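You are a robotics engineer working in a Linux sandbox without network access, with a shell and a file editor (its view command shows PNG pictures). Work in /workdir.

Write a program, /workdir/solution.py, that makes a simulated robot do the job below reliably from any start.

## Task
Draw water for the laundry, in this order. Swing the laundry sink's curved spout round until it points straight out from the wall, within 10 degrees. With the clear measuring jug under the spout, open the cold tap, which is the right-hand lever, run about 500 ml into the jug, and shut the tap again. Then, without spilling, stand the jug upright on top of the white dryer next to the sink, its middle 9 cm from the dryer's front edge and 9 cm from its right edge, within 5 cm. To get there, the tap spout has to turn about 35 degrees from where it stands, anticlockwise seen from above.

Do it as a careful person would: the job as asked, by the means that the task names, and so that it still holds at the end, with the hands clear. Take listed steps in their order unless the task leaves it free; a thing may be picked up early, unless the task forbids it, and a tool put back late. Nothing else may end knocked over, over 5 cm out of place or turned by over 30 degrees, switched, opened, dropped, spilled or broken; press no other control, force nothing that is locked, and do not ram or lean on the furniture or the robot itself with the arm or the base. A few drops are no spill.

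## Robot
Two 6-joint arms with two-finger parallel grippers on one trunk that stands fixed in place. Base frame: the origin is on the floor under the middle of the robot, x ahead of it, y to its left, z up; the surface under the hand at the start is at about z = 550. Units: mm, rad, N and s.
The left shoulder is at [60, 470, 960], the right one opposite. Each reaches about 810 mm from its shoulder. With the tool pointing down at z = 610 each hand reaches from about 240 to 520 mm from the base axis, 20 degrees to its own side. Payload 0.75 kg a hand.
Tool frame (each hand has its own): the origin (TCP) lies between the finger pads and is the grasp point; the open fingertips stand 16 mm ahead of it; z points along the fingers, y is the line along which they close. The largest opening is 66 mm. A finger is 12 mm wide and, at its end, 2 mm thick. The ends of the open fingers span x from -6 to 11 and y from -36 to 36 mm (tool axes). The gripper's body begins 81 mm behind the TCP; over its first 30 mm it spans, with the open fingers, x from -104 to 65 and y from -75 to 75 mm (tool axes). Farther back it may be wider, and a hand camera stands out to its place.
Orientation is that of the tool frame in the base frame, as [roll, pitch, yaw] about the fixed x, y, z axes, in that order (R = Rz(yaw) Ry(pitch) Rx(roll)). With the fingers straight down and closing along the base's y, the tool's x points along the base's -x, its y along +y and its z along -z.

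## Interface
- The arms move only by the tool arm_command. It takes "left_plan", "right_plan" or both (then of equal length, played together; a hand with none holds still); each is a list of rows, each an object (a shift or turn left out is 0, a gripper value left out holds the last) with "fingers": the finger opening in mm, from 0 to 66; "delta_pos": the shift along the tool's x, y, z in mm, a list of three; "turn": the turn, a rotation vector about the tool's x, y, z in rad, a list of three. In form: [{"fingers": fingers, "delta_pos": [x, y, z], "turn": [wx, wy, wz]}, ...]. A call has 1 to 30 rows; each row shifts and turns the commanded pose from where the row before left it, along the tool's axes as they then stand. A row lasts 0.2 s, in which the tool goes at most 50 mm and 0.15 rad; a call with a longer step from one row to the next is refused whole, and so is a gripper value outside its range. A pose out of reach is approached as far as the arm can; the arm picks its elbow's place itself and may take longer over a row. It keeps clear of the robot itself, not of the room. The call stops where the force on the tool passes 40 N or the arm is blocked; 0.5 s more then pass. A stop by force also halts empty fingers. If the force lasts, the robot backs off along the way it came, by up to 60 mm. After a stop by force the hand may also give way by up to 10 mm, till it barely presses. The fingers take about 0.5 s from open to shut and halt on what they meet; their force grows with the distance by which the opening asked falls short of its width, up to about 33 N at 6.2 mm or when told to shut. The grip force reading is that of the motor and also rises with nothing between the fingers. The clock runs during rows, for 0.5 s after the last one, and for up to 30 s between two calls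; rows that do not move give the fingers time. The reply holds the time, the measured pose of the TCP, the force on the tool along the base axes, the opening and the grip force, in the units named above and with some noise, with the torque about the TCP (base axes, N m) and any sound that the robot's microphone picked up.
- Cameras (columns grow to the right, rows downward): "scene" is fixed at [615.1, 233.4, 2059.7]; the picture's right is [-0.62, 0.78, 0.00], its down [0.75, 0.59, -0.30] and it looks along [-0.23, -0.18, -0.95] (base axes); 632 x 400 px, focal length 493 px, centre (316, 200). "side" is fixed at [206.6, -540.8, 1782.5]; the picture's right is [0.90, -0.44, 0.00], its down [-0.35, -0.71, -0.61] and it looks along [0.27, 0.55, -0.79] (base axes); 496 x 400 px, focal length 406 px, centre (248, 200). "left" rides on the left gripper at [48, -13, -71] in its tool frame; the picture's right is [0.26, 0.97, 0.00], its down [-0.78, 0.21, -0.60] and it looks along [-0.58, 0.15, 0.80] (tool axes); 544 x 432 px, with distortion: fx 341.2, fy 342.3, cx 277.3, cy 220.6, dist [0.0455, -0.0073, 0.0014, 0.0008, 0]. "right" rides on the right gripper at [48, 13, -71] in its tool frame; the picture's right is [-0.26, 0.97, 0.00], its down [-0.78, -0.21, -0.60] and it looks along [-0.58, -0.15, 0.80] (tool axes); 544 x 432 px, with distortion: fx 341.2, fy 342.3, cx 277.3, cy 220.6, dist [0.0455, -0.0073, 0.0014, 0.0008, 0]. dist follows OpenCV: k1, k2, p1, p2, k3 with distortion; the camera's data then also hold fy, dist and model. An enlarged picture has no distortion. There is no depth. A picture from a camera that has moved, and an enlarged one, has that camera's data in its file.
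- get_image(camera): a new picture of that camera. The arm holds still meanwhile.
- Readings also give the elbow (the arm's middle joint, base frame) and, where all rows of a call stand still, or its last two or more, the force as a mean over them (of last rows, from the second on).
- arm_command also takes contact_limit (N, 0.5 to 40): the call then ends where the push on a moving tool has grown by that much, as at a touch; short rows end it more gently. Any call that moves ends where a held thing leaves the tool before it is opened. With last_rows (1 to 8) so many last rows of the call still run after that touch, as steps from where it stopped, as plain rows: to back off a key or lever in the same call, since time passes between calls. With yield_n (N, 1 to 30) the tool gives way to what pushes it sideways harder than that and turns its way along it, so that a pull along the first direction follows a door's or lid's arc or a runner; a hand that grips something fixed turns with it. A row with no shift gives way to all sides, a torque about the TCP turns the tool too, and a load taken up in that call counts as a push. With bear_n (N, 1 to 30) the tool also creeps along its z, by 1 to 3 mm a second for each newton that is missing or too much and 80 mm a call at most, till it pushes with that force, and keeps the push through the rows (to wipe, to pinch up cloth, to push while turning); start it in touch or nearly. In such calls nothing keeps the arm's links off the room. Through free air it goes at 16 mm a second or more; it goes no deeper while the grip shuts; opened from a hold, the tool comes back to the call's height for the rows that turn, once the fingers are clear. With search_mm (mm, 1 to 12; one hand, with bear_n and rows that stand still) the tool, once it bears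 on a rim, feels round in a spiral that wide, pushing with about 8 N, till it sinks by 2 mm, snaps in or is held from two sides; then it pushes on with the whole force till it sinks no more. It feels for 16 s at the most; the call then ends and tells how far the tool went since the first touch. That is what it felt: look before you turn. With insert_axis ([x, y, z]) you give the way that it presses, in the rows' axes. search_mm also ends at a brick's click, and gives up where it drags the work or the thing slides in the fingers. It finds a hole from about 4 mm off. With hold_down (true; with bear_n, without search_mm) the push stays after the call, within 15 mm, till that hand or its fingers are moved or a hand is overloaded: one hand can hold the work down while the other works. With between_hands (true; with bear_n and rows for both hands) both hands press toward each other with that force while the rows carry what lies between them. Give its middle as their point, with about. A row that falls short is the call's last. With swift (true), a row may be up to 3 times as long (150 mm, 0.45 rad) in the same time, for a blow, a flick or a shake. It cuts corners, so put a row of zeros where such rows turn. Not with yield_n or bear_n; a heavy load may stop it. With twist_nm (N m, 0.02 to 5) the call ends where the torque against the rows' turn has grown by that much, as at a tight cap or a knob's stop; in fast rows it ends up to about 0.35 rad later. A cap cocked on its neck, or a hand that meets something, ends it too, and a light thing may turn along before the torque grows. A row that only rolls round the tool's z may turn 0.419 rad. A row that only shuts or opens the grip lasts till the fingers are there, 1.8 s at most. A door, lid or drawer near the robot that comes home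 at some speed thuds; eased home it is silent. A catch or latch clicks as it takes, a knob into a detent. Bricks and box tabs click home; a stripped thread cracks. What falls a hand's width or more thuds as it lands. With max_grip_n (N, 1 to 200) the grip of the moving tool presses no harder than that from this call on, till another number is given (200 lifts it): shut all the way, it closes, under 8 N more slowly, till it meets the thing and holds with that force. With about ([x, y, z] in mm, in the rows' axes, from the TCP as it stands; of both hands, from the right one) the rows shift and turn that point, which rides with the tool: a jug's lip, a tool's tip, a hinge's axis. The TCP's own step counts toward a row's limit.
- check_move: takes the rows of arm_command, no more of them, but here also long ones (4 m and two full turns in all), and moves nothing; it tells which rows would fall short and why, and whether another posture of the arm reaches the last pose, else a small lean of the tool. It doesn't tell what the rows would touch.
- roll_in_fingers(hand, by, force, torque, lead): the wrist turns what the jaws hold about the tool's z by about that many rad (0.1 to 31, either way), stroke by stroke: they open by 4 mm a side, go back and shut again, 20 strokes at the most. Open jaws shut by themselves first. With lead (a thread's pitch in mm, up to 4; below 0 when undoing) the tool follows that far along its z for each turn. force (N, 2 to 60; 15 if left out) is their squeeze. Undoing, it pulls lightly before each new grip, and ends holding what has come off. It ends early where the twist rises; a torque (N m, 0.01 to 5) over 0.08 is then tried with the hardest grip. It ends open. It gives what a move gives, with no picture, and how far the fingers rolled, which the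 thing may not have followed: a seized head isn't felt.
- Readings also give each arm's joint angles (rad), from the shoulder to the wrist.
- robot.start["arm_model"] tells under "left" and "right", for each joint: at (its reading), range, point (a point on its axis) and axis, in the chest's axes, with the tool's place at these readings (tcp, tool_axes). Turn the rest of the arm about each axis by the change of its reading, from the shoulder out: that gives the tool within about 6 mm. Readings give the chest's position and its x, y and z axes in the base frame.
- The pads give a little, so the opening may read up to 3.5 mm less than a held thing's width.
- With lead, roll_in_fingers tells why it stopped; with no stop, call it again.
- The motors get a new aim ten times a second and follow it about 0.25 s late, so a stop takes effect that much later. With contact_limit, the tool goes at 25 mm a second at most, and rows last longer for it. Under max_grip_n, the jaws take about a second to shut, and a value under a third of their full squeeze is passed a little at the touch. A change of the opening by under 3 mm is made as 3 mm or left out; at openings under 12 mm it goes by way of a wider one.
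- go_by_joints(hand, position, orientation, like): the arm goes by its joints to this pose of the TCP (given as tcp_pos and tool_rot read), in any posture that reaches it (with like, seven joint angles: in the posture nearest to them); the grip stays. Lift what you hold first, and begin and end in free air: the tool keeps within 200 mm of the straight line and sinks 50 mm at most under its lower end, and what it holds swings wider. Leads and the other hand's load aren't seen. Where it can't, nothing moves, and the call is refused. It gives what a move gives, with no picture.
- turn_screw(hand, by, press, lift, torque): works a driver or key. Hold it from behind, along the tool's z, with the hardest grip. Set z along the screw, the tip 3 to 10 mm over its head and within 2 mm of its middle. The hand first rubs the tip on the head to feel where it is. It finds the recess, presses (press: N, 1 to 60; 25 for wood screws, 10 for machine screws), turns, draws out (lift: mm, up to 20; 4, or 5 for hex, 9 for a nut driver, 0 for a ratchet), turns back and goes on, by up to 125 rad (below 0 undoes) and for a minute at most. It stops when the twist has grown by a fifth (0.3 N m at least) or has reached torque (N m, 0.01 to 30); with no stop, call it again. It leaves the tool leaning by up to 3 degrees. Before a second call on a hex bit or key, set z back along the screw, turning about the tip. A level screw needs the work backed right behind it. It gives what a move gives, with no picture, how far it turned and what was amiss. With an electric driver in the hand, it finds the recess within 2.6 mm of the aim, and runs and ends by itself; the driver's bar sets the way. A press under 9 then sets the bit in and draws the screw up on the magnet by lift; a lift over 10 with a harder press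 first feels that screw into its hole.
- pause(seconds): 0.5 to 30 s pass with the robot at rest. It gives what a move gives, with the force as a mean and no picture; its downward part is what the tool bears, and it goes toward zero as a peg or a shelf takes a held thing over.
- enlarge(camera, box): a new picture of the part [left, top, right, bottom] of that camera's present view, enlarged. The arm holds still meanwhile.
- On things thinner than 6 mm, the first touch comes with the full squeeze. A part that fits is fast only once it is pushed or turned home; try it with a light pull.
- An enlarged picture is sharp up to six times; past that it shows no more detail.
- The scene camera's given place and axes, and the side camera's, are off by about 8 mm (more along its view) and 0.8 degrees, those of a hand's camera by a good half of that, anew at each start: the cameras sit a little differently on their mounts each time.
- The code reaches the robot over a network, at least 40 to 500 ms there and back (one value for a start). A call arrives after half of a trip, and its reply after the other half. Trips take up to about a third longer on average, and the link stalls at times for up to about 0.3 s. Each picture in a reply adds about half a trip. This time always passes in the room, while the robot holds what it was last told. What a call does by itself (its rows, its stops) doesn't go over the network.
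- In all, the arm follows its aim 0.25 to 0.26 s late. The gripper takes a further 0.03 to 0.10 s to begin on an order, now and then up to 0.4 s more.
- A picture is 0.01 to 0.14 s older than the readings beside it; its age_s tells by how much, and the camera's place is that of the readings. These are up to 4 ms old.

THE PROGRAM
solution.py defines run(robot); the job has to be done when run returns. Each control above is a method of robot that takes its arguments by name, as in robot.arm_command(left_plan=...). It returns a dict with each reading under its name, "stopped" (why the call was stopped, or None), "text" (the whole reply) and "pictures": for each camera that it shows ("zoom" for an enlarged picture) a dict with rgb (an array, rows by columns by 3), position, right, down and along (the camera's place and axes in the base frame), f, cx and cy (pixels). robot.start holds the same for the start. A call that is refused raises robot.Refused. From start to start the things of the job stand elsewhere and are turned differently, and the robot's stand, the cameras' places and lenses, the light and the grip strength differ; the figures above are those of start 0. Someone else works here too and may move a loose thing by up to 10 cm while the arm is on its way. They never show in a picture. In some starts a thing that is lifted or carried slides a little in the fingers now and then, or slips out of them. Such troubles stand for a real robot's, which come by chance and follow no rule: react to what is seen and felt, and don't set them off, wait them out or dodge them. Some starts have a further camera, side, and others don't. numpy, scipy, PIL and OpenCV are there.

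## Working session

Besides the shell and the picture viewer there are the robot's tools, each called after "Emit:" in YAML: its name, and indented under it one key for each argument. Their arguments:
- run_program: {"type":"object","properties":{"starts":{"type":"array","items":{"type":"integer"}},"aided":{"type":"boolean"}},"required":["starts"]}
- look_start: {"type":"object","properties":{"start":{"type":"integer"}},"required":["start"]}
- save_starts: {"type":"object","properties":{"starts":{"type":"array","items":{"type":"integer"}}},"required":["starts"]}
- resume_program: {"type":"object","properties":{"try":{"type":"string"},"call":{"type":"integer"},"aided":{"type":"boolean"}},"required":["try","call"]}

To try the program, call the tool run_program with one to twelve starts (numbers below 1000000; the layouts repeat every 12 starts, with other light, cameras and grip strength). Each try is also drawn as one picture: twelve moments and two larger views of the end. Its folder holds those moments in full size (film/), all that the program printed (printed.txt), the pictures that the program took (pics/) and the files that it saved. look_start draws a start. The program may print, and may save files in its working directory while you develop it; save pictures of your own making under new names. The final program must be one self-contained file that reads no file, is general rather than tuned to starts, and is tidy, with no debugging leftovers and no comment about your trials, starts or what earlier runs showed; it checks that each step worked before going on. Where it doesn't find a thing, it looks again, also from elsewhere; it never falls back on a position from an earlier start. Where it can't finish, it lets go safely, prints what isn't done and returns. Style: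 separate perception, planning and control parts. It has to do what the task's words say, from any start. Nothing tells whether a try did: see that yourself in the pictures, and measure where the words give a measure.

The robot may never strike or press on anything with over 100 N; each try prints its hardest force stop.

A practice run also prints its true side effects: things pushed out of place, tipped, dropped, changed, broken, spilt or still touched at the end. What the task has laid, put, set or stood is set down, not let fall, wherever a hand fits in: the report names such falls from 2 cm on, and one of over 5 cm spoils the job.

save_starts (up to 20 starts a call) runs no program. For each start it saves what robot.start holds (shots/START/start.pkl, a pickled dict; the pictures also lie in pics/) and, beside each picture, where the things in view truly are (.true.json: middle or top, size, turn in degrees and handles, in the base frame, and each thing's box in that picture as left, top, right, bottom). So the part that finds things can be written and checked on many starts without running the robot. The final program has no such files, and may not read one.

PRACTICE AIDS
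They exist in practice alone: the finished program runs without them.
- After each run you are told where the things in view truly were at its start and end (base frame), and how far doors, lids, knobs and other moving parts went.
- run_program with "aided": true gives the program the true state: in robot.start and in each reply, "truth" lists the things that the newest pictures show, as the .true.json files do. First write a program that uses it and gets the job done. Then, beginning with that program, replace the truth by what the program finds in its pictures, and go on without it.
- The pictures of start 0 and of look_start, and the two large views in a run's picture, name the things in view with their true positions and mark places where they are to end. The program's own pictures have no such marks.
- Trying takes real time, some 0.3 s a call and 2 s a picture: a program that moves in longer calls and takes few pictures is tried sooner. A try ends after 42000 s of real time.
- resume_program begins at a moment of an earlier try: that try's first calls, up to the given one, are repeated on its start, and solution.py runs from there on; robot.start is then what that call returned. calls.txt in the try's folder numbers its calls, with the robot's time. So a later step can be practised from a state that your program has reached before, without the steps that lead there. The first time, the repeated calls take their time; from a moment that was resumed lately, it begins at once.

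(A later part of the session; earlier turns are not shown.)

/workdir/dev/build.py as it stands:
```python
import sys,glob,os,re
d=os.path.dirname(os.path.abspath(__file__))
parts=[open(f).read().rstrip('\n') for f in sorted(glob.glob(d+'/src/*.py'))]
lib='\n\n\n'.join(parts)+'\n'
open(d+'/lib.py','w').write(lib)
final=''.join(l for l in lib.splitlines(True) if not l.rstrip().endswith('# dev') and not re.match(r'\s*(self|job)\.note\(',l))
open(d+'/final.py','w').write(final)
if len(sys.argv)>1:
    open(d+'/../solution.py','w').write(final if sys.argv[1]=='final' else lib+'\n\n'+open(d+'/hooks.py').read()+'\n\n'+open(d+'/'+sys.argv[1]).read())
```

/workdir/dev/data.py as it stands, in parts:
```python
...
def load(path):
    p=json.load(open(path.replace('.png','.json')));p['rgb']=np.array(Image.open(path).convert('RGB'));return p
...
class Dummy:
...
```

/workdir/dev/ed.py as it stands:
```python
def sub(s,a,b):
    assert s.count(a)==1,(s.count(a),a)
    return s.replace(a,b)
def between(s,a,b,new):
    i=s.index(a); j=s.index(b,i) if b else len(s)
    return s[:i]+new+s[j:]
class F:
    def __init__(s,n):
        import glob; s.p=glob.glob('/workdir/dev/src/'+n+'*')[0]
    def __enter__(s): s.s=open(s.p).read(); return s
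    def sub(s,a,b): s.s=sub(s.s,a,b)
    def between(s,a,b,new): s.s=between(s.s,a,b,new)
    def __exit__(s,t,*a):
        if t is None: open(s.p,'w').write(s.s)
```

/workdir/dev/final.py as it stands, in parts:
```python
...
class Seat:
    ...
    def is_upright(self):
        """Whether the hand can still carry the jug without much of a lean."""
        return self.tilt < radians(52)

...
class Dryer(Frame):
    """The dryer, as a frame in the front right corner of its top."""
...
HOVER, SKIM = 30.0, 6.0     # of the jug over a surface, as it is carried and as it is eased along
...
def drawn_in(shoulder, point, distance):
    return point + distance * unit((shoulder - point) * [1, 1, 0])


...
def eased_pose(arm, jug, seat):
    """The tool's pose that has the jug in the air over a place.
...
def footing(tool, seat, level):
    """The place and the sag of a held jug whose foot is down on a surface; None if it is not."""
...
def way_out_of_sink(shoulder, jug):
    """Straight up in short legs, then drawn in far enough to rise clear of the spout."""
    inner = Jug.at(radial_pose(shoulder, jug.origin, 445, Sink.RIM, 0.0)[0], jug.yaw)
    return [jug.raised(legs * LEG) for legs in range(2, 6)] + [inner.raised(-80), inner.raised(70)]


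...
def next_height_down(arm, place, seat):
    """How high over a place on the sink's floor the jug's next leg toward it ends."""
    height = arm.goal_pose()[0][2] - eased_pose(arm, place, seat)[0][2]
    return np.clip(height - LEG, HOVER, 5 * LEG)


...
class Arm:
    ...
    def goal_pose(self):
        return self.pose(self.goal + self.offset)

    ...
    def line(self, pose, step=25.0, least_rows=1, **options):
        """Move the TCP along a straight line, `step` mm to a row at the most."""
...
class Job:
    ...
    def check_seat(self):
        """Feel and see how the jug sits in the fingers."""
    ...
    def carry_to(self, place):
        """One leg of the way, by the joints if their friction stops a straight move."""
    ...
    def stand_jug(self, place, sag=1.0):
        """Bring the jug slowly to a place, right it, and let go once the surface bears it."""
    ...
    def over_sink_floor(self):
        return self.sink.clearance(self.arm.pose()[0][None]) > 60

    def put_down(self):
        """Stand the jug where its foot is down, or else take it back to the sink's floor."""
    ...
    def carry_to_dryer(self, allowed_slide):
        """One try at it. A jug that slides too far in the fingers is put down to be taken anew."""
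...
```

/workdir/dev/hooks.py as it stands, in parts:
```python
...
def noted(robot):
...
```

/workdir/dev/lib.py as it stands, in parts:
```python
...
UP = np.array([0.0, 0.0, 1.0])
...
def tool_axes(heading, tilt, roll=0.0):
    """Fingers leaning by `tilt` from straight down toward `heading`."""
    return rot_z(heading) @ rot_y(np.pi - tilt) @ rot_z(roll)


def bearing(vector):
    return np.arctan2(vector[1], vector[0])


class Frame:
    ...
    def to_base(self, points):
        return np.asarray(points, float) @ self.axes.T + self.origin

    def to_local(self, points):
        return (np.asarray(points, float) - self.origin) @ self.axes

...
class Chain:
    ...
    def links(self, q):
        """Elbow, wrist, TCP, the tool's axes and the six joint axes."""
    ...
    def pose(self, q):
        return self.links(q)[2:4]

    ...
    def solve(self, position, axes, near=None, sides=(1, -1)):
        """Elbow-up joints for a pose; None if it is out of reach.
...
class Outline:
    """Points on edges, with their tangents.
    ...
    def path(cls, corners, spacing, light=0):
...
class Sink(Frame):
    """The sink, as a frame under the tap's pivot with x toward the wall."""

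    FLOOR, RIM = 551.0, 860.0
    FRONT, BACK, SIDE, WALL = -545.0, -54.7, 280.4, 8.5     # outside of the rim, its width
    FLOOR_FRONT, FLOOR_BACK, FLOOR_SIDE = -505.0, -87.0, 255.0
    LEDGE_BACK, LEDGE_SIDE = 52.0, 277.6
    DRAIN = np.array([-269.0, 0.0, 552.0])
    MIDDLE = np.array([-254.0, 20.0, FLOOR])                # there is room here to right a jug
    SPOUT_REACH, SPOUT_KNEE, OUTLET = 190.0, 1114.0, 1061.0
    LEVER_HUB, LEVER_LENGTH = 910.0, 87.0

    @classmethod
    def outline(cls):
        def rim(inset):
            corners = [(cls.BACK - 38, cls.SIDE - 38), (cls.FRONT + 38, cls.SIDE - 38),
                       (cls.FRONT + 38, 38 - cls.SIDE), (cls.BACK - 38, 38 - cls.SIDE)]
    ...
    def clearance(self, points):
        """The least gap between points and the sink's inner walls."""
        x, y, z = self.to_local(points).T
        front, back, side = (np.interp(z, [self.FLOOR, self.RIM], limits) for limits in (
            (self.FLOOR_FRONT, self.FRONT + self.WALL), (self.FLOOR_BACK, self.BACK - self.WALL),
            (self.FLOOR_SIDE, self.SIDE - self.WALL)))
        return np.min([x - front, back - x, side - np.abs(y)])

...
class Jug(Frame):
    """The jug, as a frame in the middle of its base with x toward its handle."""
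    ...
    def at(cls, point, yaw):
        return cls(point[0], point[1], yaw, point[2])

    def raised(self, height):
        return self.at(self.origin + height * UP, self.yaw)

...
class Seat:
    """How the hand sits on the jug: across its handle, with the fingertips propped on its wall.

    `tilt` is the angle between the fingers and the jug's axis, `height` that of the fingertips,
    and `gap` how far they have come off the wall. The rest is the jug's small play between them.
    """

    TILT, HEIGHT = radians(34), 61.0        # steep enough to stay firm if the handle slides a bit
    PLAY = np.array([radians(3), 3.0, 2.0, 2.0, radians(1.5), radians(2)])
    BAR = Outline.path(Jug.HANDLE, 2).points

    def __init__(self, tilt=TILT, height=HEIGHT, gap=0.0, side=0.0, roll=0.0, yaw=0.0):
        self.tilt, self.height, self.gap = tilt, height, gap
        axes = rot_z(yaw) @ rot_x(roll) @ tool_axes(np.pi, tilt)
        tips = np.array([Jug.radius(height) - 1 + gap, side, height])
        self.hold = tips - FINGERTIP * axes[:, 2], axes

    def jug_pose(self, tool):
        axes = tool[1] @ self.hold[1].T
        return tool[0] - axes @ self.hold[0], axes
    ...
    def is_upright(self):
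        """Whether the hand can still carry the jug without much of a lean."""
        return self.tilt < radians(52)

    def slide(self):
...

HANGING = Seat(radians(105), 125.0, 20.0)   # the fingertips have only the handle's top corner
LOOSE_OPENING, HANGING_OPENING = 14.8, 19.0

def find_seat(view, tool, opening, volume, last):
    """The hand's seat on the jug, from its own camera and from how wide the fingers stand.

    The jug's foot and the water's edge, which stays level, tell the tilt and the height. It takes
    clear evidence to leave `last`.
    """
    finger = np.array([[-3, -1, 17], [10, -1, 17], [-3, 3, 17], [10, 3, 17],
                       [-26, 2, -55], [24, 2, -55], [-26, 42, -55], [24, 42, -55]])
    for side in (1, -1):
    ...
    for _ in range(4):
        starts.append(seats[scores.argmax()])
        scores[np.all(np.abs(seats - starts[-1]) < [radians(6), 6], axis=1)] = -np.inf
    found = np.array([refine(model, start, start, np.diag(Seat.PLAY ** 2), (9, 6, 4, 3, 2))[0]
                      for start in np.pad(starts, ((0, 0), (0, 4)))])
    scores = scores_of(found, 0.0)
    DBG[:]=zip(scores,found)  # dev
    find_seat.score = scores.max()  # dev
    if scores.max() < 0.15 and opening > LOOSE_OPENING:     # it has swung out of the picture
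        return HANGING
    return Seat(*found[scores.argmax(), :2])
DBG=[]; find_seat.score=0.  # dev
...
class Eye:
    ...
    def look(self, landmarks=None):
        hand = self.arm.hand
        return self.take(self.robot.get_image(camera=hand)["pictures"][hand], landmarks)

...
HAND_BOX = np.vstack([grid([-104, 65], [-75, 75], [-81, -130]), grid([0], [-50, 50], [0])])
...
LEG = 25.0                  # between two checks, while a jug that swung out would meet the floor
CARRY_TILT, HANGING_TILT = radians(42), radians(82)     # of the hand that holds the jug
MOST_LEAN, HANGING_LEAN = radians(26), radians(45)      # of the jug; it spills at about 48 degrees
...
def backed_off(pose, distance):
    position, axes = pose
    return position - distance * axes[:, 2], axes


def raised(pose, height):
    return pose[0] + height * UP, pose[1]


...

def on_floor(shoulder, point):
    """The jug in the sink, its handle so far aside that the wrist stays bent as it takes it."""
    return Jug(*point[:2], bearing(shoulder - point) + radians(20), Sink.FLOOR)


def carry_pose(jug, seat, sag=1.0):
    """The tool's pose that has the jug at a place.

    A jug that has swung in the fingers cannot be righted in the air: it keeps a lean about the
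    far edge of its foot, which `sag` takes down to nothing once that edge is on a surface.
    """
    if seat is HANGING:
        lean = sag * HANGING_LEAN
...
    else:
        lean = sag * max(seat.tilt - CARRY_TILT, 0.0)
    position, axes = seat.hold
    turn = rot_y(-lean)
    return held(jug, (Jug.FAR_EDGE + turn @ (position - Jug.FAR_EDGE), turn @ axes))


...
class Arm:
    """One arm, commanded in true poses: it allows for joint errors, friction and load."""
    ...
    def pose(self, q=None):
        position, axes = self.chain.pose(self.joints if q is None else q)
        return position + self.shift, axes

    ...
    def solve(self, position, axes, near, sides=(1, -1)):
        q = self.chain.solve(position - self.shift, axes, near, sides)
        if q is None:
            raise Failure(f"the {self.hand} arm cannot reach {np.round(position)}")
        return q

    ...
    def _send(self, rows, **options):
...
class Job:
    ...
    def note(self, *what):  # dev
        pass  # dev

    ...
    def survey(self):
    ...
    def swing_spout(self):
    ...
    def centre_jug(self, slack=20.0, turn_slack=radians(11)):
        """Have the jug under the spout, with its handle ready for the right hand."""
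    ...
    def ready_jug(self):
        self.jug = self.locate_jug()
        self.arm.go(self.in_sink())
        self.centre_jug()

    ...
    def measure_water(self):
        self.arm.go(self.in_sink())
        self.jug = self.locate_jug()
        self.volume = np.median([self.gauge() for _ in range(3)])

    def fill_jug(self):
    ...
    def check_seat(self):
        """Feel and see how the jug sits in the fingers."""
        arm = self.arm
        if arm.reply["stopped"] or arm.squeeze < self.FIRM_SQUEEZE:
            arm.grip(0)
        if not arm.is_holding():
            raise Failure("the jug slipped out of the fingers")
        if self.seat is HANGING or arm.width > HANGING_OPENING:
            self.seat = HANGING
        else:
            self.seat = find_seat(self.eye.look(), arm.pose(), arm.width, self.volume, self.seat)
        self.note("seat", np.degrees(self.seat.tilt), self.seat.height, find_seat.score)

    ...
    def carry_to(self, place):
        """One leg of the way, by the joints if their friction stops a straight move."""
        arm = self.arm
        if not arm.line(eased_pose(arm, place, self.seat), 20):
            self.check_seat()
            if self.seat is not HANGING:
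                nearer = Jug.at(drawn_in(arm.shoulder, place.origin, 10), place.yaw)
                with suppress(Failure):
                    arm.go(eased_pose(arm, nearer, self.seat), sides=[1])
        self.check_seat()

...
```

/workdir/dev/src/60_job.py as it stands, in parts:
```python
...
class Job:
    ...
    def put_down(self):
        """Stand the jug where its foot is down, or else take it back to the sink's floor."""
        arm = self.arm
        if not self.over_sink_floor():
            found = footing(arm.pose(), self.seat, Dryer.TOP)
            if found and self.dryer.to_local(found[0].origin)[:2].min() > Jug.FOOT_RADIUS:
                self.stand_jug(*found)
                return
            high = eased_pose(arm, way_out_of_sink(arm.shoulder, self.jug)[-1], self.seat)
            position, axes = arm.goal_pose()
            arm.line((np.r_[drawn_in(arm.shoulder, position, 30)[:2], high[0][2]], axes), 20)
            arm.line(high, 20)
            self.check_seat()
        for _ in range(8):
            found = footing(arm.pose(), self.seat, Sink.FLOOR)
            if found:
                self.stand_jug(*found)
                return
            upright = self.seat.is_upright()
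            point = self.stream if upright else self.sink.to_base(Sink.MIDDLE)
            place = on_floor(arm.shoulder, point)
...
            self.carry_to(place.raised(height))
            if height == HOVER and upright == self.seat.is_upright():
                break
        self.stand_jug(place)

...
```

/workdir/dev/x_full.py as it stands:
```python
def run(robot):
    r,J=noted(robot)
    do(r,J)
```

```bash
cd /workdir/dev; cat > e.py <<'E'
from ed import *
with F('30') as f:
    f.sub('''    BAR = Outline.path(Jug.HANDLE, 2).points
''','''    BAR = Outline.path(Jug.HANDLE, 2).points
    hangs = False
''')
    f.sub('''        return self.tilt < radians(52)
''','''        return self.tilt < radians(52) and not self.hangs
''')
    f.between('HANGING = Seat(','def find_seat','''class Hang(Seat):
    """The fingertips have only the handle's top corner, about which the jug can turn.

    `tilt` is that of the hand, and so the seat's own once the jug is upright again.
    """

    LIKELY_OPENING, SURE_OPENING = 14.8, 19.0
    hangs = True

    def __init__(self, tilt=radians(42)):
        super().__init__(tilt, 125.0, 20.0)


''')
    f.sub('''    if scores.max() < 0.15 and opening > LOOSE_OPENING:     # it has swung out of the picture
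        return HANGING
''','''    if scores.max() < 0.15 and opening > Hang.LIKELY_OPENING:       # it has swung out of sight
        return Hang()
''')
with F('45') as f:
    f.sub('radians(42), radians(82) ','radians(42), radians(80) ')
    f.sub('''    if seat is HANGING:
        lean = sag * HANGING_LEAN
        seat = Seat(lean + min(CARRY_TILT + 1.6 * lean, HANGING_TILT), seat.height, seat.gap)
''','''    if seat.hangs:
        lean = sag * HANGING_LEAN
        seat = Seat(seat.tilt + lean, seat.height, seat.gap)
''')
    f.sub('''    if seat is HANGING:
        return carry_pose''','''    if seat.hangs:
        return carry_pose''')
    f.sub('def on_floor(shoulder, point):','def on_floor(shoulder, point, aside=radians(20)):')
    f.sub('bearing(shoulder - point) + radians(20), Sink.FLOOR','bearing(shoulder - point) + aside, Sink.FLOOR')
with F('60') as f:
    f.between('''        if self.seat is HANGING or arm.width''','''        self.note("seat"''','''        if not self.seat.hangs:
            self.seat = Hang() if arm.width > Hang.SURE_OPENING else find_seat(
                self.eye.look(), arm.pose(), arm.width, self.volume, self.seat)
''')
    f.s=f.s.replace('self.seat is not HANGING','not self.seat.hangs').replace('self.seat is HANGING','self.seat.hangs')
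E
python3 e.py; python3 build.py x_fault.py; cat > t37.py <<'E'
from data import *
st=pickle.load(open('/workdir/shots/8/start.pkl','rb')); A=Arm(Dummy(st),'right'); ch=A.chain; H=Hang(radians(80))
for aside,mid in((32,(-254,40)),(40,(-254,50))):
 for y0 in(-220,-320):
  sink=Sink(797,y0); j=on_floor(ch.shoulder,sink.to_base([*mid,551]),radians(aside))
  P=[carry_pose(pl,H,sag) for pl,sag in((j.raised(125),1),(j.raised(30),1),(j,.55),(j,0),(Jug.at(j.to_base([60,0,-10]),j.yaw),0))]
  P.append(raised(backed_off(P[-2],40),55))
  for p,R in P:
      q=ch.solve(p,R,None,[1])
      s=''
      if q is not None:
          el,wr=ch.links(q)[:2]; pts=np.linspace(wr,el,20); pts=pts[pts[:,2]<890]
          s=f"wrist {sink.to_local(wr).round()} arm clear {sink.clearance(pts) if len(pts) else 0:.0f} q {np.degrees(q).round().astype(int)}"
      print(aside,y0,round(np.degrees(j.yaw)),sink.to_local(p).round(),f"box {sink.clearance(HAND_BOX@R.T+p):.0f}",s)
E
python3 t37.py
```

```text
32 -220 -117 [-239.   69.  857.] box 131 wrist [-329. -106.  892.] arm clear 0 q [  19   45   99  124   55 -150]
32 -220 -117 [-239.   69.  762.] box 124 wrist [-329. -106.  797.] arm clear 151 q [  19   60   92  129   60 -158]
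32 -220 -117 [-267.   14.  721.] box 118 wrist [-357. -161.  755.] arm clear 102 q [  13   64   98  126   68 -165]
32 -220 -117 [-296.  -43.  679.] box 59 
32 -220 -117 [-324.  -96.  669.] box 5 
32 -220 -117 [-314.  -78.  741.] box 27 wrist [-404. -253.  775.] arm clear 14 q [  -1   57  113  115   76 -171]
32 -320 -127 [-235.   66.  857.] box 131 wrist [-352.  -92.  892.] arm clear 0 q [   9   40  110  127   60 -156]
32 -320 -127 [-235.   66.  762.] box 124 wrist [-352.  -92.  797.] arm clear 151 q [   9   56  103  130   66 -164]
32 -320 -127 [-271.   17.  721.] box 104 wrist [-388. -141.  755.] arm clear 124 q [   1   62  108  126   73 -171]
32 -320 -127 [-309.  -35.  679.] box 61 
32 -320 -127 [-345.  -83.  669.] box 20 
32 -320 -127 [-333.  -66.  741.] box 40 
40 -220 -108 [-244.   81.  857.] box 129 wrist [-305. -106.  892.] arm clear 0 q [  18   47   92  113   59 -143]
40 -220 -108 [-244.   81.  762.] box 126 wrist [-305. -106.  797.] arm clear 147 q [  18   62   85  117   62 -151]
40 -220 -108 [-263.   22.  721.] box 129 wrist [-324. -165.  755.] arm clear 95 q [  12   66   90  114   69 -158]
40 -220 -108 [-283.  -38.  679.] box 66 
40 -220 -108 [-302.  -95.  669.] box 8 
40 -220 -108 [-295.  -76.  741.] box 31 wrist [-357. -263.  775.] arm clear 4 q [  -2   59  103  102   76 -162]
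40 -320 -118 [-239.   79.  857.] box 131 wrist [-330.  -96.  892.] arm clear 0 q [   8   42  104  115   63 -150]
40 -320 -118 [-239.   79.  762.] box 124 wrist [-330.  -96.  797.] arm clear 167 q [   8   58   98  119   67 -158]
40 -320 -118 [-267.   24.  721.] box 120 wrist [-358. -150.  755.] arm clear 116 q [   0   63  101  114   73 -165]
40 -320 -118 [-297.  -33.  679.] box 69 
40 -320 -118 [-325.  -86.  669.] box 15 
40 -320 -118 [-315.  -67.  741.] box 37 wrist [-406. -242.  775.] arm clear 25 q [ -16   58  111  100   78 -169]
```

```bash
cd /workdir/dev; cat > e.py <<'E'
from ed import *
with F('30') as f:
    f.sub('''    `tilt` is that of the hand, and so the seat's own once the jug is upright again.
''','''    Here `tilt` is that of the hand: the more level it is, the less the jug can lean.
''')
    f.sub('[-254.0, 20.0, FLOOR]','[-254.0, 35.0, FLOOR]')
with F('45') as f:
    f.sub('Seat(seat.tilt + lean, seat.height, seat.gap)','Seat(lean + min(CARRY_TILT + 1.7 * lean, seat.tilt), seat.height, seat.gap)')
with F('60') as f:
    f.sub('''            point = self.stream if upright else self.sink.to_base(Sink.MIDDLE)
            place = on_floor(arm.shoulder, point)
''','''            place = on_floor(arm.shoulder, self.stream)
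            if not upright:
                place = on_floor(arm.shoulder, self.sink.to_base(Sink.MIDDLE), radians(38))
            if self.seat.hangs:
                self.seat = Hang(HANGING_TILT)
''')
E
python3 e.py; python3 build.py x_fault.py; cat > t37.py <<'E'
from data import *
st=pickle.load(open('/workdir/shots/8/start.pkl','rb')); A=Arm(Dummy(st),'right'); ch=A.chain; H=Hang(radians(80))
for y0 in(-220,-270,-320):
  sink=Sink(797,y0); j=on_floor(ch.shoulder,sink.to_base(Sink.MIDDLE),radians(38))
  P=[carry_pose(pl,H,sag) for pl,sag in((j.raised(30),1),(j,.7),(j,.5),(j,.3),(j,0),(Jug.at(j.to_base([40,0,-10]),j.yaw),0))]
  P.append(raised(backed_off(P[-2],40),55))
  for p,R in P:
      q=ch.solve(p,R,None,[1])
      s=''
      if q is not None:
          el,wr=ch.links(q)[:2]; pts=np.linspace(wr,el,20); pts=pts[pts[:,2]<890]
          s=f"wrist {sink.to_local(wr).round()} arm clear {sink.clearance(pts) if len(pts) else 0:.0f} q {np.degrees(q).round().astype(int)}"
      print(y0,round(np.degrees(j.yaw)),sink.to_local(p).round(),f"box {sink.clearance(HAND_BOX@R.T+p):.0f}",s)
E
python3 t37.py; sed -n '/def put_down/,/def locate_jug_on/p' src/60_job.py
```

```text
-220 -111 [-242.   65.  762.] box 125 wrist [-314. -118.  797.] arm clear 140 q [  17   61   89  120   62 -153]
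-220 -111 [-257.   27.  727.] box 132 wrist [-329. -157.  762.] arm clear 104 q [  13   64   92  118   67 -159]
-220 -111 [-267.    2.  718.] box 107 wrist [-339. -181.  753.] arm clear 82 q [  10   65   94  116   70 -161]
-220 -111 [-276.  -20.  709.] box 81 wrist [-342. -189.  794.] arm clear 78 q [   9   58  100  108   56 -156]
-220 -111 [-286.  -47.  688.] box 65 wrist [-335. -171.  836.] arm clear 96 q [  11   51  101   87   34 -136]
-220 -111 [-301.  -84.  678.] box 27 wrist [-350. -209.  826.] arm clear 61 q [   6   51  106   89   36 -144]
-220 -111 [-296.  -72.  773.] box 45 wrist [-345. -196.  921.] arm clear 0 q [   8   36  109   75   37 -125]
-270 -116 [-240.   64.  762.] box 124 wrist [-326. -113.  797.] arm clear 151 q [  12   59   95  121   65 -157]
-270 -116 [-258.   27.  727.] box 131 wrist [-344. -150.  762.] arm clear 117 q [   7   63   97  119   70 -162]
-270 -116 [-270.    3.  718.] box 107 wrist [-356. -174.  753.] arm clear 92 q [   4   64  100  116   72 -165]
-270 -116 [-280.  -18.  709.] box 82 wrist [-360. -181.  794.] arm clear 88 q [   3   56  105  109   57 -161]
-270 -116 [-293.  -44.  688.] box 67 wrist [-351. -164.  836.] arm clear 106 q [   5   49  107   92   35 -143]
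-270 -116 [-310.  -80.  678.] box 30 wrist [-369. -200.  826.] arm clear 70 q [   0   50  111   93   37 -150]
-270 -116 [-304.  -68.  773.] box 47 wrist [-363. -188.  921.] arm clear 0 q [   2   34  114   78   37 -130]
-320 -121 [-237.   63.  762.] box 124 wrist [-339. -106.  797.] arm clear 161 q [   6   57  100  122   67 -160]
-320 -121 [-259.   27.  727.] box 124 wrist [-360. -141.  762.] arm clear 125 q [   1   62  102  119   72 -165]
-320 -121 [-272.    5.  718.] box 108 wrist [-374. -164.  753.] arm clear 102 q [  -2   63  104  116   74 -168]
-320 -121 [-285.  -16.  709.] box 85 wrist [-378. -171.  794.] arm clear 98 q [  -3   55  110  110   59 -164]
-320 -121 [-299.  -40.  688.] box 70 wrist [-368. -155.  836.] arm clear 116 q [  -1   48  111   95   35 -148]
-320 -121 [-320.  -75.  678.] box 36 wrist [-389. -189.  826.] arm clear 81 q [  -6   49  115   95   38 -155]
-320 -121 [-313.  -63.  773.] box 52 wrist [-382. -178.  921.] arm clear 0 q [  -5   32  119   80   37 -134]
    def put_down(self):
        """Stand the jug where its foot is down, or else take it back to the sink's floor."""
        arm = self.arm
        if not self.over_sink_floor():
            found = footing(arm.pose(), self.seat, Dryer.TOP)
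            if found and self.dryer.to_local(found[0].origin)[:2].min() > Jug.FOOT_RADIUS:
                self.stand_jug(*found)
                return
            high = eased_pose(arm, way_out_of_sink(arm.shoulder, self.jug)[-1], self.seat)
            position, axes = arm.goal_pose()
            arm.line((np.r_[drawn_in(arm.shoulder, position, 30)[:2], high[0][2]], axes), 20)
            arm.line(high, 20)
            self.check_seat()
        for _ in range(8):
            found = footing(arm.pose(), self.seat, Sink.FLOOR)
            if found:
                self.stand_jug(*found)
                return
            upright = self.seat.is_upright()
            place = on_floor(arm.shoulder, self.stream)
            if not upright:
                place = on_floor(arm.shoulder, self.sink.to_base(Sink.MIDDLE), radians(38))
            if self.seat.hangs:
                self.seat = Hang(HANGING_TILT)
            height = next_height_down(arm, place, self.seat)
            self.carry_to(place.raised(height))
            if height == HOVER and upright == self.seat.is_upright():
                break
        self.stand_jug(place)

    def carry_to_dryer(self, allowed_slide):
        """One try at it. A jug that slides too far in the fingers is put down to be taken anew."""
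        rise = way_out_of_sink(self.arm.shoulder, self.jug)
        with self.minding_slips():
            if not self.take_jug(Seat(), 25):
                return
            for place in rise + way_to_spot(self.arm.shoulder, rise[-1], self.landing):
                slid = self.seat.slide() > allowed_slide and self.over_sink_floor()
                if slid or self.seat.hangs:
                    self.put_down()
                    return
                self.carry_to(place)
            if self.seat.hangs:
                self.put_down()
            else:
                self.stand_jug(self.landing)

    def locate_jug_on_dryer(self):
```

```bash
cd /workdir/dev; cat > e.py <<'E'
from ed import *
with F('45') as f:
    f.sub('CARRY_TILT + 1.7 * lean','CARRY_TILT + 1.5 * lean')
    f.sub('radians(42), radians(80) ','radians(42), radians(78) ')
with F('60') as f:
    f.between('''    def put_down(self):''','''    def carry_to_dryer(''','''    def put_down(self):
        """Stand the jug on the dryer if its foot is down there, or else take it back."""
        arm = self.arm
        if not self.over_sink_floor():
            found = footing(arm.pose(), self.seat, Dryer.TOP)
            if found and self.dryer.to_local(found[0].origin)[:2].min() > Jug.FOOT_RADIUS:
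                self.stand_jug(*found)
                return
            if self.seat.hangs:
                print("The jug swung over outside the sink: water may have been spilt.")
            high = eased_pose(arm, way_out_of_sink(arm.shoulder, self.jug)[-1], self.seat)
            position, axes = arm.goal_pose()
            arm.line((np.r_[drawn_in(arm.shoulder, position, 30)[:2], high[0][2]], axes), 20)
            arm.line(high, 20)
            self.check_seat()
        self.stand_jug(*self.lower_into_sink())

    def lower_into_sink(self):
        """Bring the jug down leg by leg; returns the place and the sag to stand it with."""
        arm = self.arm
        for _ in range(8):
            found = footing(arm.pose(), self.seat, Sink.FLOOR)
            if found:
                return found
            upright = self.seat.is_upright()
            place = (on_floor(arm.shoulder, self.stream) if upright else
                     on_floor(arm.shoulder, self.sink.to_base(Sink.MIDDLE), radians(38)))
            if self.seat.hangs:
                self.seat = Hang(HANGING_TILT)
            height = next_height_down(arm, place, self.seat)
            self.carry_to(place.raised(height))
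            if height == HOVER and upright == self.seat.is_upright():
                break
        return place, 1.0

''')
E
python3 e.py; python3 build.py x_full.py; awk 'length>100' final.py; grep -n HANGING final.py
```

```text
906:CARRY_TILT, HANGING_TILT = radians(42), radians(78)     # of the hand that holds the jug
907:MOST_LEAN, HANGING_LEAN = radians(26), radians(45)      # of the jug; it spills at about 48 degrees
1023:        lean = sag * HANGING_LEAN
1680:                self.seat = Hang(HANGING_TILT)
```

Emit:
run_program:
  starts: [13,106]
  aided: true

```text
start 13: the program ran to its end; ended at 228 s after 190 calls; force stops 1, the hardest at 40 N; side effects: none; picture: runs/044_start13/film.png
truly, at the start (base frame, mm): tap spout middle [733.0, -175.0, 1130.0], turned to -35.0 degrees (shut 0.0, open 60.0); measuring jug middle [596.0, -230.0, 622.0], turned 1.0 degrees; tumble dryer top top [535.0, 460.0, 850.0], turned -90.0 degrees; tumble dryer program dial middle [236.0, 465.0, 776.0], turned to 0.0 degrees (shut 0.0, open 315.0); lint roller middle [614.0, 320.0, 1446.0], turned -96.0 degrees; hand towel middle [552.0, 598.0, 861.0], its own corners [[401.0, 700.0, 853.0], [399.0, 693.0, 859.0], [397.0, 685.0, 864.0], [415.0, 699.0, 870.0]], 26% lying open
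truly, at the end (base frame, mm): tap spout middle [719.0, -222.0, 1130.0], turned to 1.5 degrees (shut 0.0, open 60.0); measuring jug middle [331.0, 239.0, 922.0], turned -111.0 degrees; tumble dryer top top [535.0, 460.0, 850.0], turned -90.0 degrees; tumble dryer program dial middle [236.0, 465.0, 776.0], turned to 0.0 degrees (shut 0.0, open 315.0); hand towel middle [552.0, 598.0, 861.0], its own corners [[401.0, 700.0, 853.0], [399.0, 693.0, 859.0], [397.0, 685.0, 864.0], [415.0, 699.0, 870.0]], 26% lying open; lint roller middle [614.0, 320.0, 1446.0], turned -96.0 degrees
truly, parts that move: tap spout turns from 0 (shut) to 60 (open) degrees: -35 at the start, -35 to 1.5 on the way, 1.5 at the end; tumble dryer program dial turns from 0 (shut) to 315 (open) degrees: 0 at the start, 0 to 0 on the way, 0 at the end; hot tap turns from 0 (shut) to 85 (open) degrees: 0 at the start, 0 to 0 on the way, 0 at the end; cold tap turns from 0 (shut) to 85 (open) degrees: 0 at the start, 0 to 27.6 on the way, -0 at the end; tumble dryer power button slides from 0 (shut) to 2 (open) mm: -0 at the start, -0 to -0 on the way, -0 at the end; tumble dryer start button slides from 0 (shut) to 2 (open) mm: -0 at the start, -0 to -0 on the way, -0 at the end
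STOP 71 lead stopped in row 8 (right hand): the force on the tool passed its limit at 40 N (the readings are from after the stop); the commanded pose is now the measured one
Done: the jug stands on the dryer with about 501 ml in it.

start 106: the program ran to its end; ended at 222 s after 179 calls; force stops 0; side effects: none; picture: runs/044_start106/film.png
truly, at the start (base frame, mm): tap spout middle [733.0, -275.0, 1130.0], turned to -35.0 degrees (shut 0.0, open 60.0); measuring jug middle [593.0, -353.0, 622.0], turned -90.0 degrees; tumble dryer top top [535.0, 360.0, 850.0], turned -90.0 degrees; hand towel middle [552.0, 498.0, 861.0], its own corners [[401.0, 600.0, 853.0], [399.0, 593.0, 859.0], [396.0, 585.0, 864.0], [415.0, 599.0, 870.0]], 26% lying open; tumble dryer water tank middle [318.0, 548.0, 768.0], slid to 0.0 (shut 0.0, open 200.0); tumble dryer program dial middle [236.0, 365.0, 776.0], turned to 0.0 degrees (shut 0.0, open 315.0)
truly, at the end (base frame, mm): tap spout middle [719.0, -321.0, 1130.0], turned to 0.4 degrees (shut 0.0, open 60.0); measuring jug middle [336.0, 141.0, 922.0], turned -115.0 degrees; tumble dryer top top [535.0, 360.0, 850.0], turned -90.0 degrees; hand towel middle [552.0, 498.0, 861.0], its own corners [[401.0, 600.0, 853.0], [399.0, 593.0, 859.0], [396.0, 585.0, 864.0], [415.0, 599.0, 870.0]], 26% lying open; tumble dryer program dial middle [236.0, 365.0, 776.0], turned to 0.0 degrees (shut 0.0, open 315.0); tumble dryer water tank middle [318.0, 548.0, 768.0], slid to 0.0 (shut 0.0, open 200.0)
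truly, parts that move: tap spout turns from 0 (shut) to 60 (open) degrees: -35 at the start, -35.9 to 0.4 on the way, 0.4 at the end; tumble dryer water tank slides from 0 (shut) to 200 (open) mm: 0 at the start, 0 to 0 on the way, 0 at the end; tumble dryer program dial turns from 0 (shut) to 315 (open) degrees: 0 at the start, 0 to 0 on the way, 0 at the end; tumble dryer start button slides from 0 (shut) to 2 (open) mm: -0 at the start, -0 to -0 on the way, -0 at the end; hot tap turns from 0 (shut) to 85 (open) degrees: 0 at the start, 0 to 0 on the way, 0 at the end; cold tap turns from 0 (shut) to 85 (open) degrees: 0 at the start, 0 to 29.1 on the way, -0 at the end
Done: the jug stands on the dryer with about 519 ml in it.
```

```bash
cd /workdir/dev; python3 brief.py 044 | sed -E 's/ sink:.*PRESSED//'; cat > x_fault.py <<'E'
def run(robot):
    P=_json.load(open('/workdir/dev/exp.json'))
    r,J=noted(robot); arm=J.arm; J.survey(); J.swing_spout(); J.ready_jug(); J.fill_jug(); out=open('exp.txt','w')
    def say(tag):
        t=r.truth['measuring jug']; s=J.seat
        print(f"  {tag} #{r.n-1} {arm.clock:.0f}s lean {t['tilt']} foot {t['foot_top_z'][0]:.0f} at {J.sink.to_local(t['centre'])[:2].round()} yaw {t['yaw']:.0f} w={arm.width} ez={arm.pose()[0][2]-arm.goal_pose()[0][2]:.0f} seat {'-' if s is None else f'{np.degrees(s.tilt):.0f}/{s.height:.0f}'} {'STOP' if arm.reply['stopped'] else ''}",file=out,flush=True)
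    note=J.note; st={}
    def loud(*w):
        note(*w)
        if st.get('on') and w[0] in('seat','lower','rest','released'): say(w[0])
    J.note=loud; carry=J.carry_to
    def faulty(place):
        st['leg']+=1
        if st['leg']==st['at']:
            arm._send([{'fingers':st['open']}]+[{}]*st['rows']+[{'fingers':0}]); say('fault'); st['on']=True
            if st['flat'] and arm.width>17:
                p,R=arm.goal_pose(); h=bearing(R[:,2]); arm.weight=0
                arm.line((p+60*UP,R),20)
                arm.line((np.r_[p[:2],551+175]-60*np.array([np.cos(h),np.sin(h),0]),tool_axes(h,radians(34))),20); say('low')
                arm.line((np.r_[p[:2],551+175]+(st['flat']-60)*np.array([np.cos(h),np.sin(h),0]),tool_axes(h,radians(34))),10)
                arm.line((p,R),20); say('flat'); arm.weight=6
        carry(place)
    J.carry_to=faulty
    for i,(at,opening,rows,flat) in enumerate(P):
        st.update(leg=0,at=at,open=opening,rows=rows,on=False,flat=flat)
        try:
            if i: J.measure_water(); print(f'  left {J.volume:.0f} ml',file=out,flush=True); J.fill_jug(); J.centre_jug(35.0,radians(14))
            print('case',at,opening,rows,flat,file=out,flush=True)
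            J.carry_to_dryer(12.0); say('end')
            if J.sink.to_local(arm.pose()[0])[1]>Sink.SIDE-60: return
        except Failure as e: print('fail',e,file=out,flush=True); return
E
echo '[[5,18,0,0],[4,20,0,0],[6,18,0,0],[3,20,0,0],[5,19,0,0],[7,18,0,0],[5,20,0,0]]' > exp.json; python3 build.py x_fault.py
```

```text
044_start106 218.9s L-0.20@0.85[-0.0] j.54(3,2,1) j.61(3,1,1) j.51(3,2,0) lifted(t1,s33,z570) S34/57.30[33,t1] S35/56.32[34,t0] S34/57.32[34,t0] S35/56.32[34,t0] S35/56.32[34,t0] S34/56.32[34,t0] S31/60.30[34,t0] S33/56.23[34,t3] S35/55.27[34,t0] S33/57.26[34,t1] lower(t1,s34,z858) rest(t0,s33,z850) released(t0,s34,z850) j.44(3,2,14) placed:[92.9/95.2/0./]/[88./90./0.] | water [18, 40] [416, 471, 519, 527, 519]
044_start13 225.3s L1.00@0.91[-0.0] j.59(3,1,0) j.67(2,1,-1) j.63(2,1,1) lifted(t1,s34,z567) S35/62.29[34,t1] S34/62.33[34,t0] S31/64.33[34,t0] S37/65.31[38,t6]w13.4 S35/68.33[37,t6] S35/68.35[38,t2] S37/65.34[38,t2] S37/66.32[37,t5] S36/69.32[37,t4] S37/66.30[37,t1] lower(t1,s37,z858) rest(t0,s37,z850) released(t0,s37,z850) j.50(4,4,-35) placed:[49.1/54.8/0./]/[50./50./0.] lifted(t1,s51,z850) S52/84.26[50,t1]w14.4 lower(t1,s51,z854) rest(t2,s51,z848) released(t0,s52,z850) j.42(6,4,13) placed:[91.3/92.7/0./]/[88./84./0.] | water [26, 51] [399, 433, 497, 501, 510]
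```

Emit:
run_program:
  starts: [13,21]
  aided: true

```text
start 13: the program ran to its end; ended at 602 s after 531 calls; force stops 4, the hardest at 40 N; side effects: measuring jug tipped; spilled 21 ml or g; measuring jug was dropped, not set down; something was spilt; picture: runs/045_start13/film.png
truly, at the start (base frame, mm): tap spout middle [733.0, -175.0, 1130.0], turned to -35.0 degrees (shut 0.0, open 60.0); measuring jug middle [596.0, -230.0, 622.0], turned 1.0 degrees; tumble dryer top top [535.0, 460.0, 850.0], turned -90.0 degrees; tumble dryer program dial middle [236.0, 465.0, 776.0], turned to 0.0 degrees (shut 0.0, open 315.0); lint roller middle [614.0, 320.0, 1446.0], turned -96.0 degrees; hand towel middle [552.0, 598.0, 861.0], its own corners [[401.0, 700.0, 853.0], [399.0, 693.0, 859.0], [397.0, 685.0, 864.0], [415.0, 699.0, 870.0]], 26% lying open
truly, at the end (base frame, mm): tap spout middle [719.0, -222.0, 1130.0], turned to 1.1 degrees (shut 0.0, open 60.0); measuring jug middle [383.0, -377.0, 598.0], turned -176.0 degrees; tumble dryer top top [535.0, 460.0, 850.0], turned -90.0 degrees; hand towel middle [552.0, 298.0, 861.0], its own corners [[401.0, 400.0, 853.0], [399.0, 393.0, 859.0], [396.0, 385.0, 864.0], [415.0, 399.0, 870.0]], 26% lying open; plug middle [815.0, 0.0, 873.0], turned -90.0 degrees; cold tap middle [797.0, -284.0, 931.0], turned to 0.0 degrees (shut 0.0, open 85.0); hot tap middle [797.0, -156.0, 931.0], turned to 0.0 degrees (shut 0.0, open 85.0)
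truly, parts that move: tap spout turns from 0 (shut) to 60 (open) degrees: -35 at the start, -35.1 to 1.1 on the way, 1.1 at the end; tumble dryer program dial turns from 0 (shut) to 315 (open) degrees: 0 at the start, 0 to 0 on the way, 0 at the end; hot tap turns from 0 (shut) to 85 (open) degrees: 0 at the start, 0 to 0 on the way, 0 at the end; cold tap turns from 0 (shut) to 85 (open) degrees: 0 at the start, 0 to 27.6 on the way, 0 at the end
STOP 72 lead stopped in row 8 (right hand): the force on the tool passed its limit at 40 N (the readings are from after the stop); the commanded pose is now the measured one
STOP 123 lever stopped in row 7 (right hand): the force on the tool passed its limit at 40 N (the readings are from after the stop); the commanded pose is now the measured one
STOP 267 seat stopped in row 1 (right hand): the force on the tool passed its limit at 40 N (the readings are from after the stop); the commanded pose is now the measured one
The jug slipped out of the fingers.
STOP 383 lever stopped in row 6 (right hand): the force on the tool passed its limit at 40 N (the readings are from after the stop); the commanded pose is now the measured one
The jug slipped out of the fingers.
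The jug slipped out of the fingers.

start 21: the program ran to its end; ended at 188 s after 153 calls; force stops 0; side effects: measuring jug tipped; spilled 5 ml or g; picture: runs/045_start21/film.png
truly, at the start (base frame, mm): tap spout middle [733.0, -275.0, 1130.0], turned to -35.0 degrees (shut 0.0, open 60.0); measuring jug middle [533.0, -298.0, 622.0], turned -3.0 degrees; tumble dryer top top [535.0, 360.0, 850.0], turned -90.0 degrees; hand towel middle [552.0, 498.0, 861.0], its own corners [[401.0, 600.0, 853.0], [399.0, 593.0, 859.0], [396.0, 585.0, 864.0], [415.0, 599.0, 870.0]], 26% lying open; tumble dryer water tank middle [318.0, 548.0, 768.0], slid to 0.0 (shut 0.0, open 200.0); tumble dryer program dial middle [236.0, 365.0, 776.0], turned to 0.0 degrees (shut 0.0, open 315.0)
truly, at the end (base frame, mm): tap spout middle [719.0, -325.0, 1130.0], turned to 3.4 degrees (shut 0.0, open 60.0); measuring jug middle [571.0, -381.0, 598.0], turned 83.0 degrees; tumble dryer top top [535.0, 360.0, 850.0], turned -90.0 degrees; hand towel middle [552.0, 198.0, 861.0], its own corners [[401.0, 300.0, 853.0], [399.0, 293.0, 859.0], [396.0, 285.0, 864.0], [415.0, 299.0, 870.0]], 26% lying open; cold tap middle [797.0, -384.0, 931.0], turned to -0.0 degrees (shut 0.0, open 85.0); plug middle [794.0, -146.0, 873.0], turned -90.0 degrees; hot tap middle [797.0, -256.0, 931.0], turned to 0.0 degrees (shut 0.0, open 85.0)
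truly, parts that move: tap spout turns from 0 (shut) to 60 (open) degrees: -35 at the start, -35.2 to 3.4 on the way, 3.4 at the end; tumble dryer water tank slides from 0 (shut) to 200 (open) mm: 0 at the start, 0 to 0 on the way, 0 at the end; tumble dryer program dial turns from 0 (shut) to 315 (open) degrees: 0 at the start, 0 to 0 on the way, 0 at the end; tumble dryer start button slides from 0 (shut) to 2 (open) mm: -0 at the start, -0 to -0 on the way, -0 at the end; hot tap turns from 0 (shut) to 85 (open) degrees: 0 at the start, 0 to 0 on the way, 0 at the end; cold tap turns from 0 (shut) to 85 (open) degrees: 0 at the start, 0 to 29.2 on the way, -0 at the end
STOP 134 seat stopped in row 2 (right hand): the held thing left the tool; the commanded pose is now the measured one
The jug slipped out of the fingers.
```

```bash
cd /workdir/dev; cat ../runs/045_start13/exp.txt ../runs/045_start21/exp.txt
```

```text
case 5 18 0 0
  fault #159 174s lean 38 foot 551 at [-222.  -29.] yaw -135 w=19.8 ez=-0 seat 31/63 
  seat #160 176s lean 43 foot 661 at [-366.  -96.] yaw -136 w=19.7 ez=4 seat 42/125 
  seat #161 179s lean 18 foot 670 at [-222.  114.] yaw -110 w=20.0 ez=7 seat 78/125 
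  seat #162 180s lean 18 foot 646 at [-222.  115.] yaw -110 w=20.0 ez=9 seat 78/125 
  seat #163 182s lean 18 foot 621 at [-222.  115.] yaw -110 w=20.0 ez=9 seat 78/125 
  seat #164 182s lean 22 foot 596 at [-222.  112.] yaw -111 w=20.2 ez=8 seat 78/125 
  lower #165 184s lean 22 foot 571 at [-222.  111.] yaw -111 w=19.8 ez=7 seat 78/125 
  rest #167 189s lean 0 foot 550 at [-261.   25.] yaw -111 w=19.8 ez=-1 seat 78/125 
  released #168 190s lean 0 foot 550 at [-261.   25.] yaw -111 w=65.6 ez=0 seat - 
  end #169 192s lean 0 foot 550 at [-261.   25.] yaw -111 w=65.6 ez=-3 seat - 
  left 357 ml
case 4 20 0 0
  fault #267 294s lean 28 foot 539 at [-212.  -27.] yaw -136 w=21.9 ez=0 seat 35/61 STOP
  seat #269 296s lean 44 foot 533 at [-238.  -41.] yaw -134 w=21.8 ez=-10 seat 42/125 
  seat #270 299s lean 26 foot 577 at [-220.  104.] yaw -112 w=21.8 ez=10 seat 78/125 
  lower #271 301s lean 29 foot 551 at [-220.  102.] yaw -112 w=21.8 ez=11 seat 78/125 
  rest #273 306s lean 2 foot 548 at [-256.   26.] yaw -111 w=21.8 ez=13 seat 78/125 
  released #274 307s lean 0 foot 550 at [-256.   28.] yaw -111 w=65.9 ez=13 seat - 
  end #275 309s lean 0 foot 550 at [-256.   28.] yaw -111 w=65.9 ez=3 seat - 
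  left 497 ml
case 6 18 0 0
  fault #328 369s lean 0 foot 550 at [-366. -113.] yaw -129 w=0.0 ez=12 seat 35/62 
  released #330 373s lean 0 foot 550 at [-366. -113.] yaw -129 w=65.8 ez=16 seat - 
  end #331 375s lean 0 foot 550 at [-366. -113.] yaw -129 w=65.8 ez=6 seat - 
  left 463 ml
case 3 20 0 0
  fault #414 467s lean 4 foot 547 at [-202.   -5.] yaw -141 w=21.8 ez=3 seat 34/59 
  seat #415 468s lean 14 foot 543 at [-212.  -15.] yaw -142 w=21.8 ez=-4 seat 42/125 
  lower #416 470s lean 20 foot 542 at [-212.  -17.] yaw -141 w=21.8 ez=5 seat 42/125 
  rest #418 475s lean 1 foot 549 at [-215.  -20.] yaw -141 w=21.8 ez=10 seat 42/125 
  released #419 477s lean 0 foot 550 at [-215.  -20.] yaw -141 w=65.9 ez=9 seat - 
  end #420 479s lean 0 foot 550 at [-215.  -20.] yaw -141 w=65.9 ez=-1 seat - 
  left 519 ml
case 5 19 0 0
  fault #455 515s lean 0 foot 550 at [-287.  -77.] yaw -134 w=0.0 ez=11 seat 35/63 
  released #457 519s lean 0 foot 550 at [-287.  -77.] yaw -134 w=65.8 ez=11 seat - 
  end #458 521s lean 0 foot 550 at [-287.  -77.] yaw -134 w=65.8 ez=7 seat - 
  left 505 ml
case 7 18 0 0
  fault #512 581s lean 56 foot 521 at [-391. -141.] yaw -169 w=0.0 ez=16 seat 34/61 
  released #514 586s lean 86 foot 501 at [-410. -151.] yaw -176 w=65.8 ez=12 seat - 
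  end #515 587s lean 86 foot 501 at [-410. -151.] yaw -176 w=65.8 ez=4 seat - 
fail the jug was not found standing in the sink
case 5 18 0 0
  fault #134 165s lean 8 foot 543 at [-320. -160.] yaw -147 w=0.0 ez=0 seat 34/68 STOP
  released #136 169s lean 86 foot 537 at [-210.  -94.] yaw 83 w=65.8 ez=17 seat - 
  end #137 171s lean 86 foot 501 at [-210.  -78.] yaw 83 w=65.8 ez=10 seat - 
fail the jug was not found standing in the sink
```

```bash
cd /workdir && python3 dev/build.py final && wc solution.py && awk 'length>100' solution.py | head && grep -n -i "dbg\|note(\|# dev\|score =\|truth\|open(" solution.py | head -20; ls runs | tail -3
```

```text
 1769  8757 79355 solution.py
1123:        self._note(robot.start)
1127:    def _note(self, reply):
1184:            self._note(self.robot.arm_command(**plan, **options))
1220:            self._note(self.robot.go_by_joints(
1361:            angle, score = find_angle(self.eye.look(), self.sink.spout_outline,
1413:        jug, score = find_jug([view.hide(self.sink.drain_disc()) for view in views], middle, half)
1479:            angle, score = find_angle(view, self.sink.lever_outline,
044_start13
045_start13
045_start21
```

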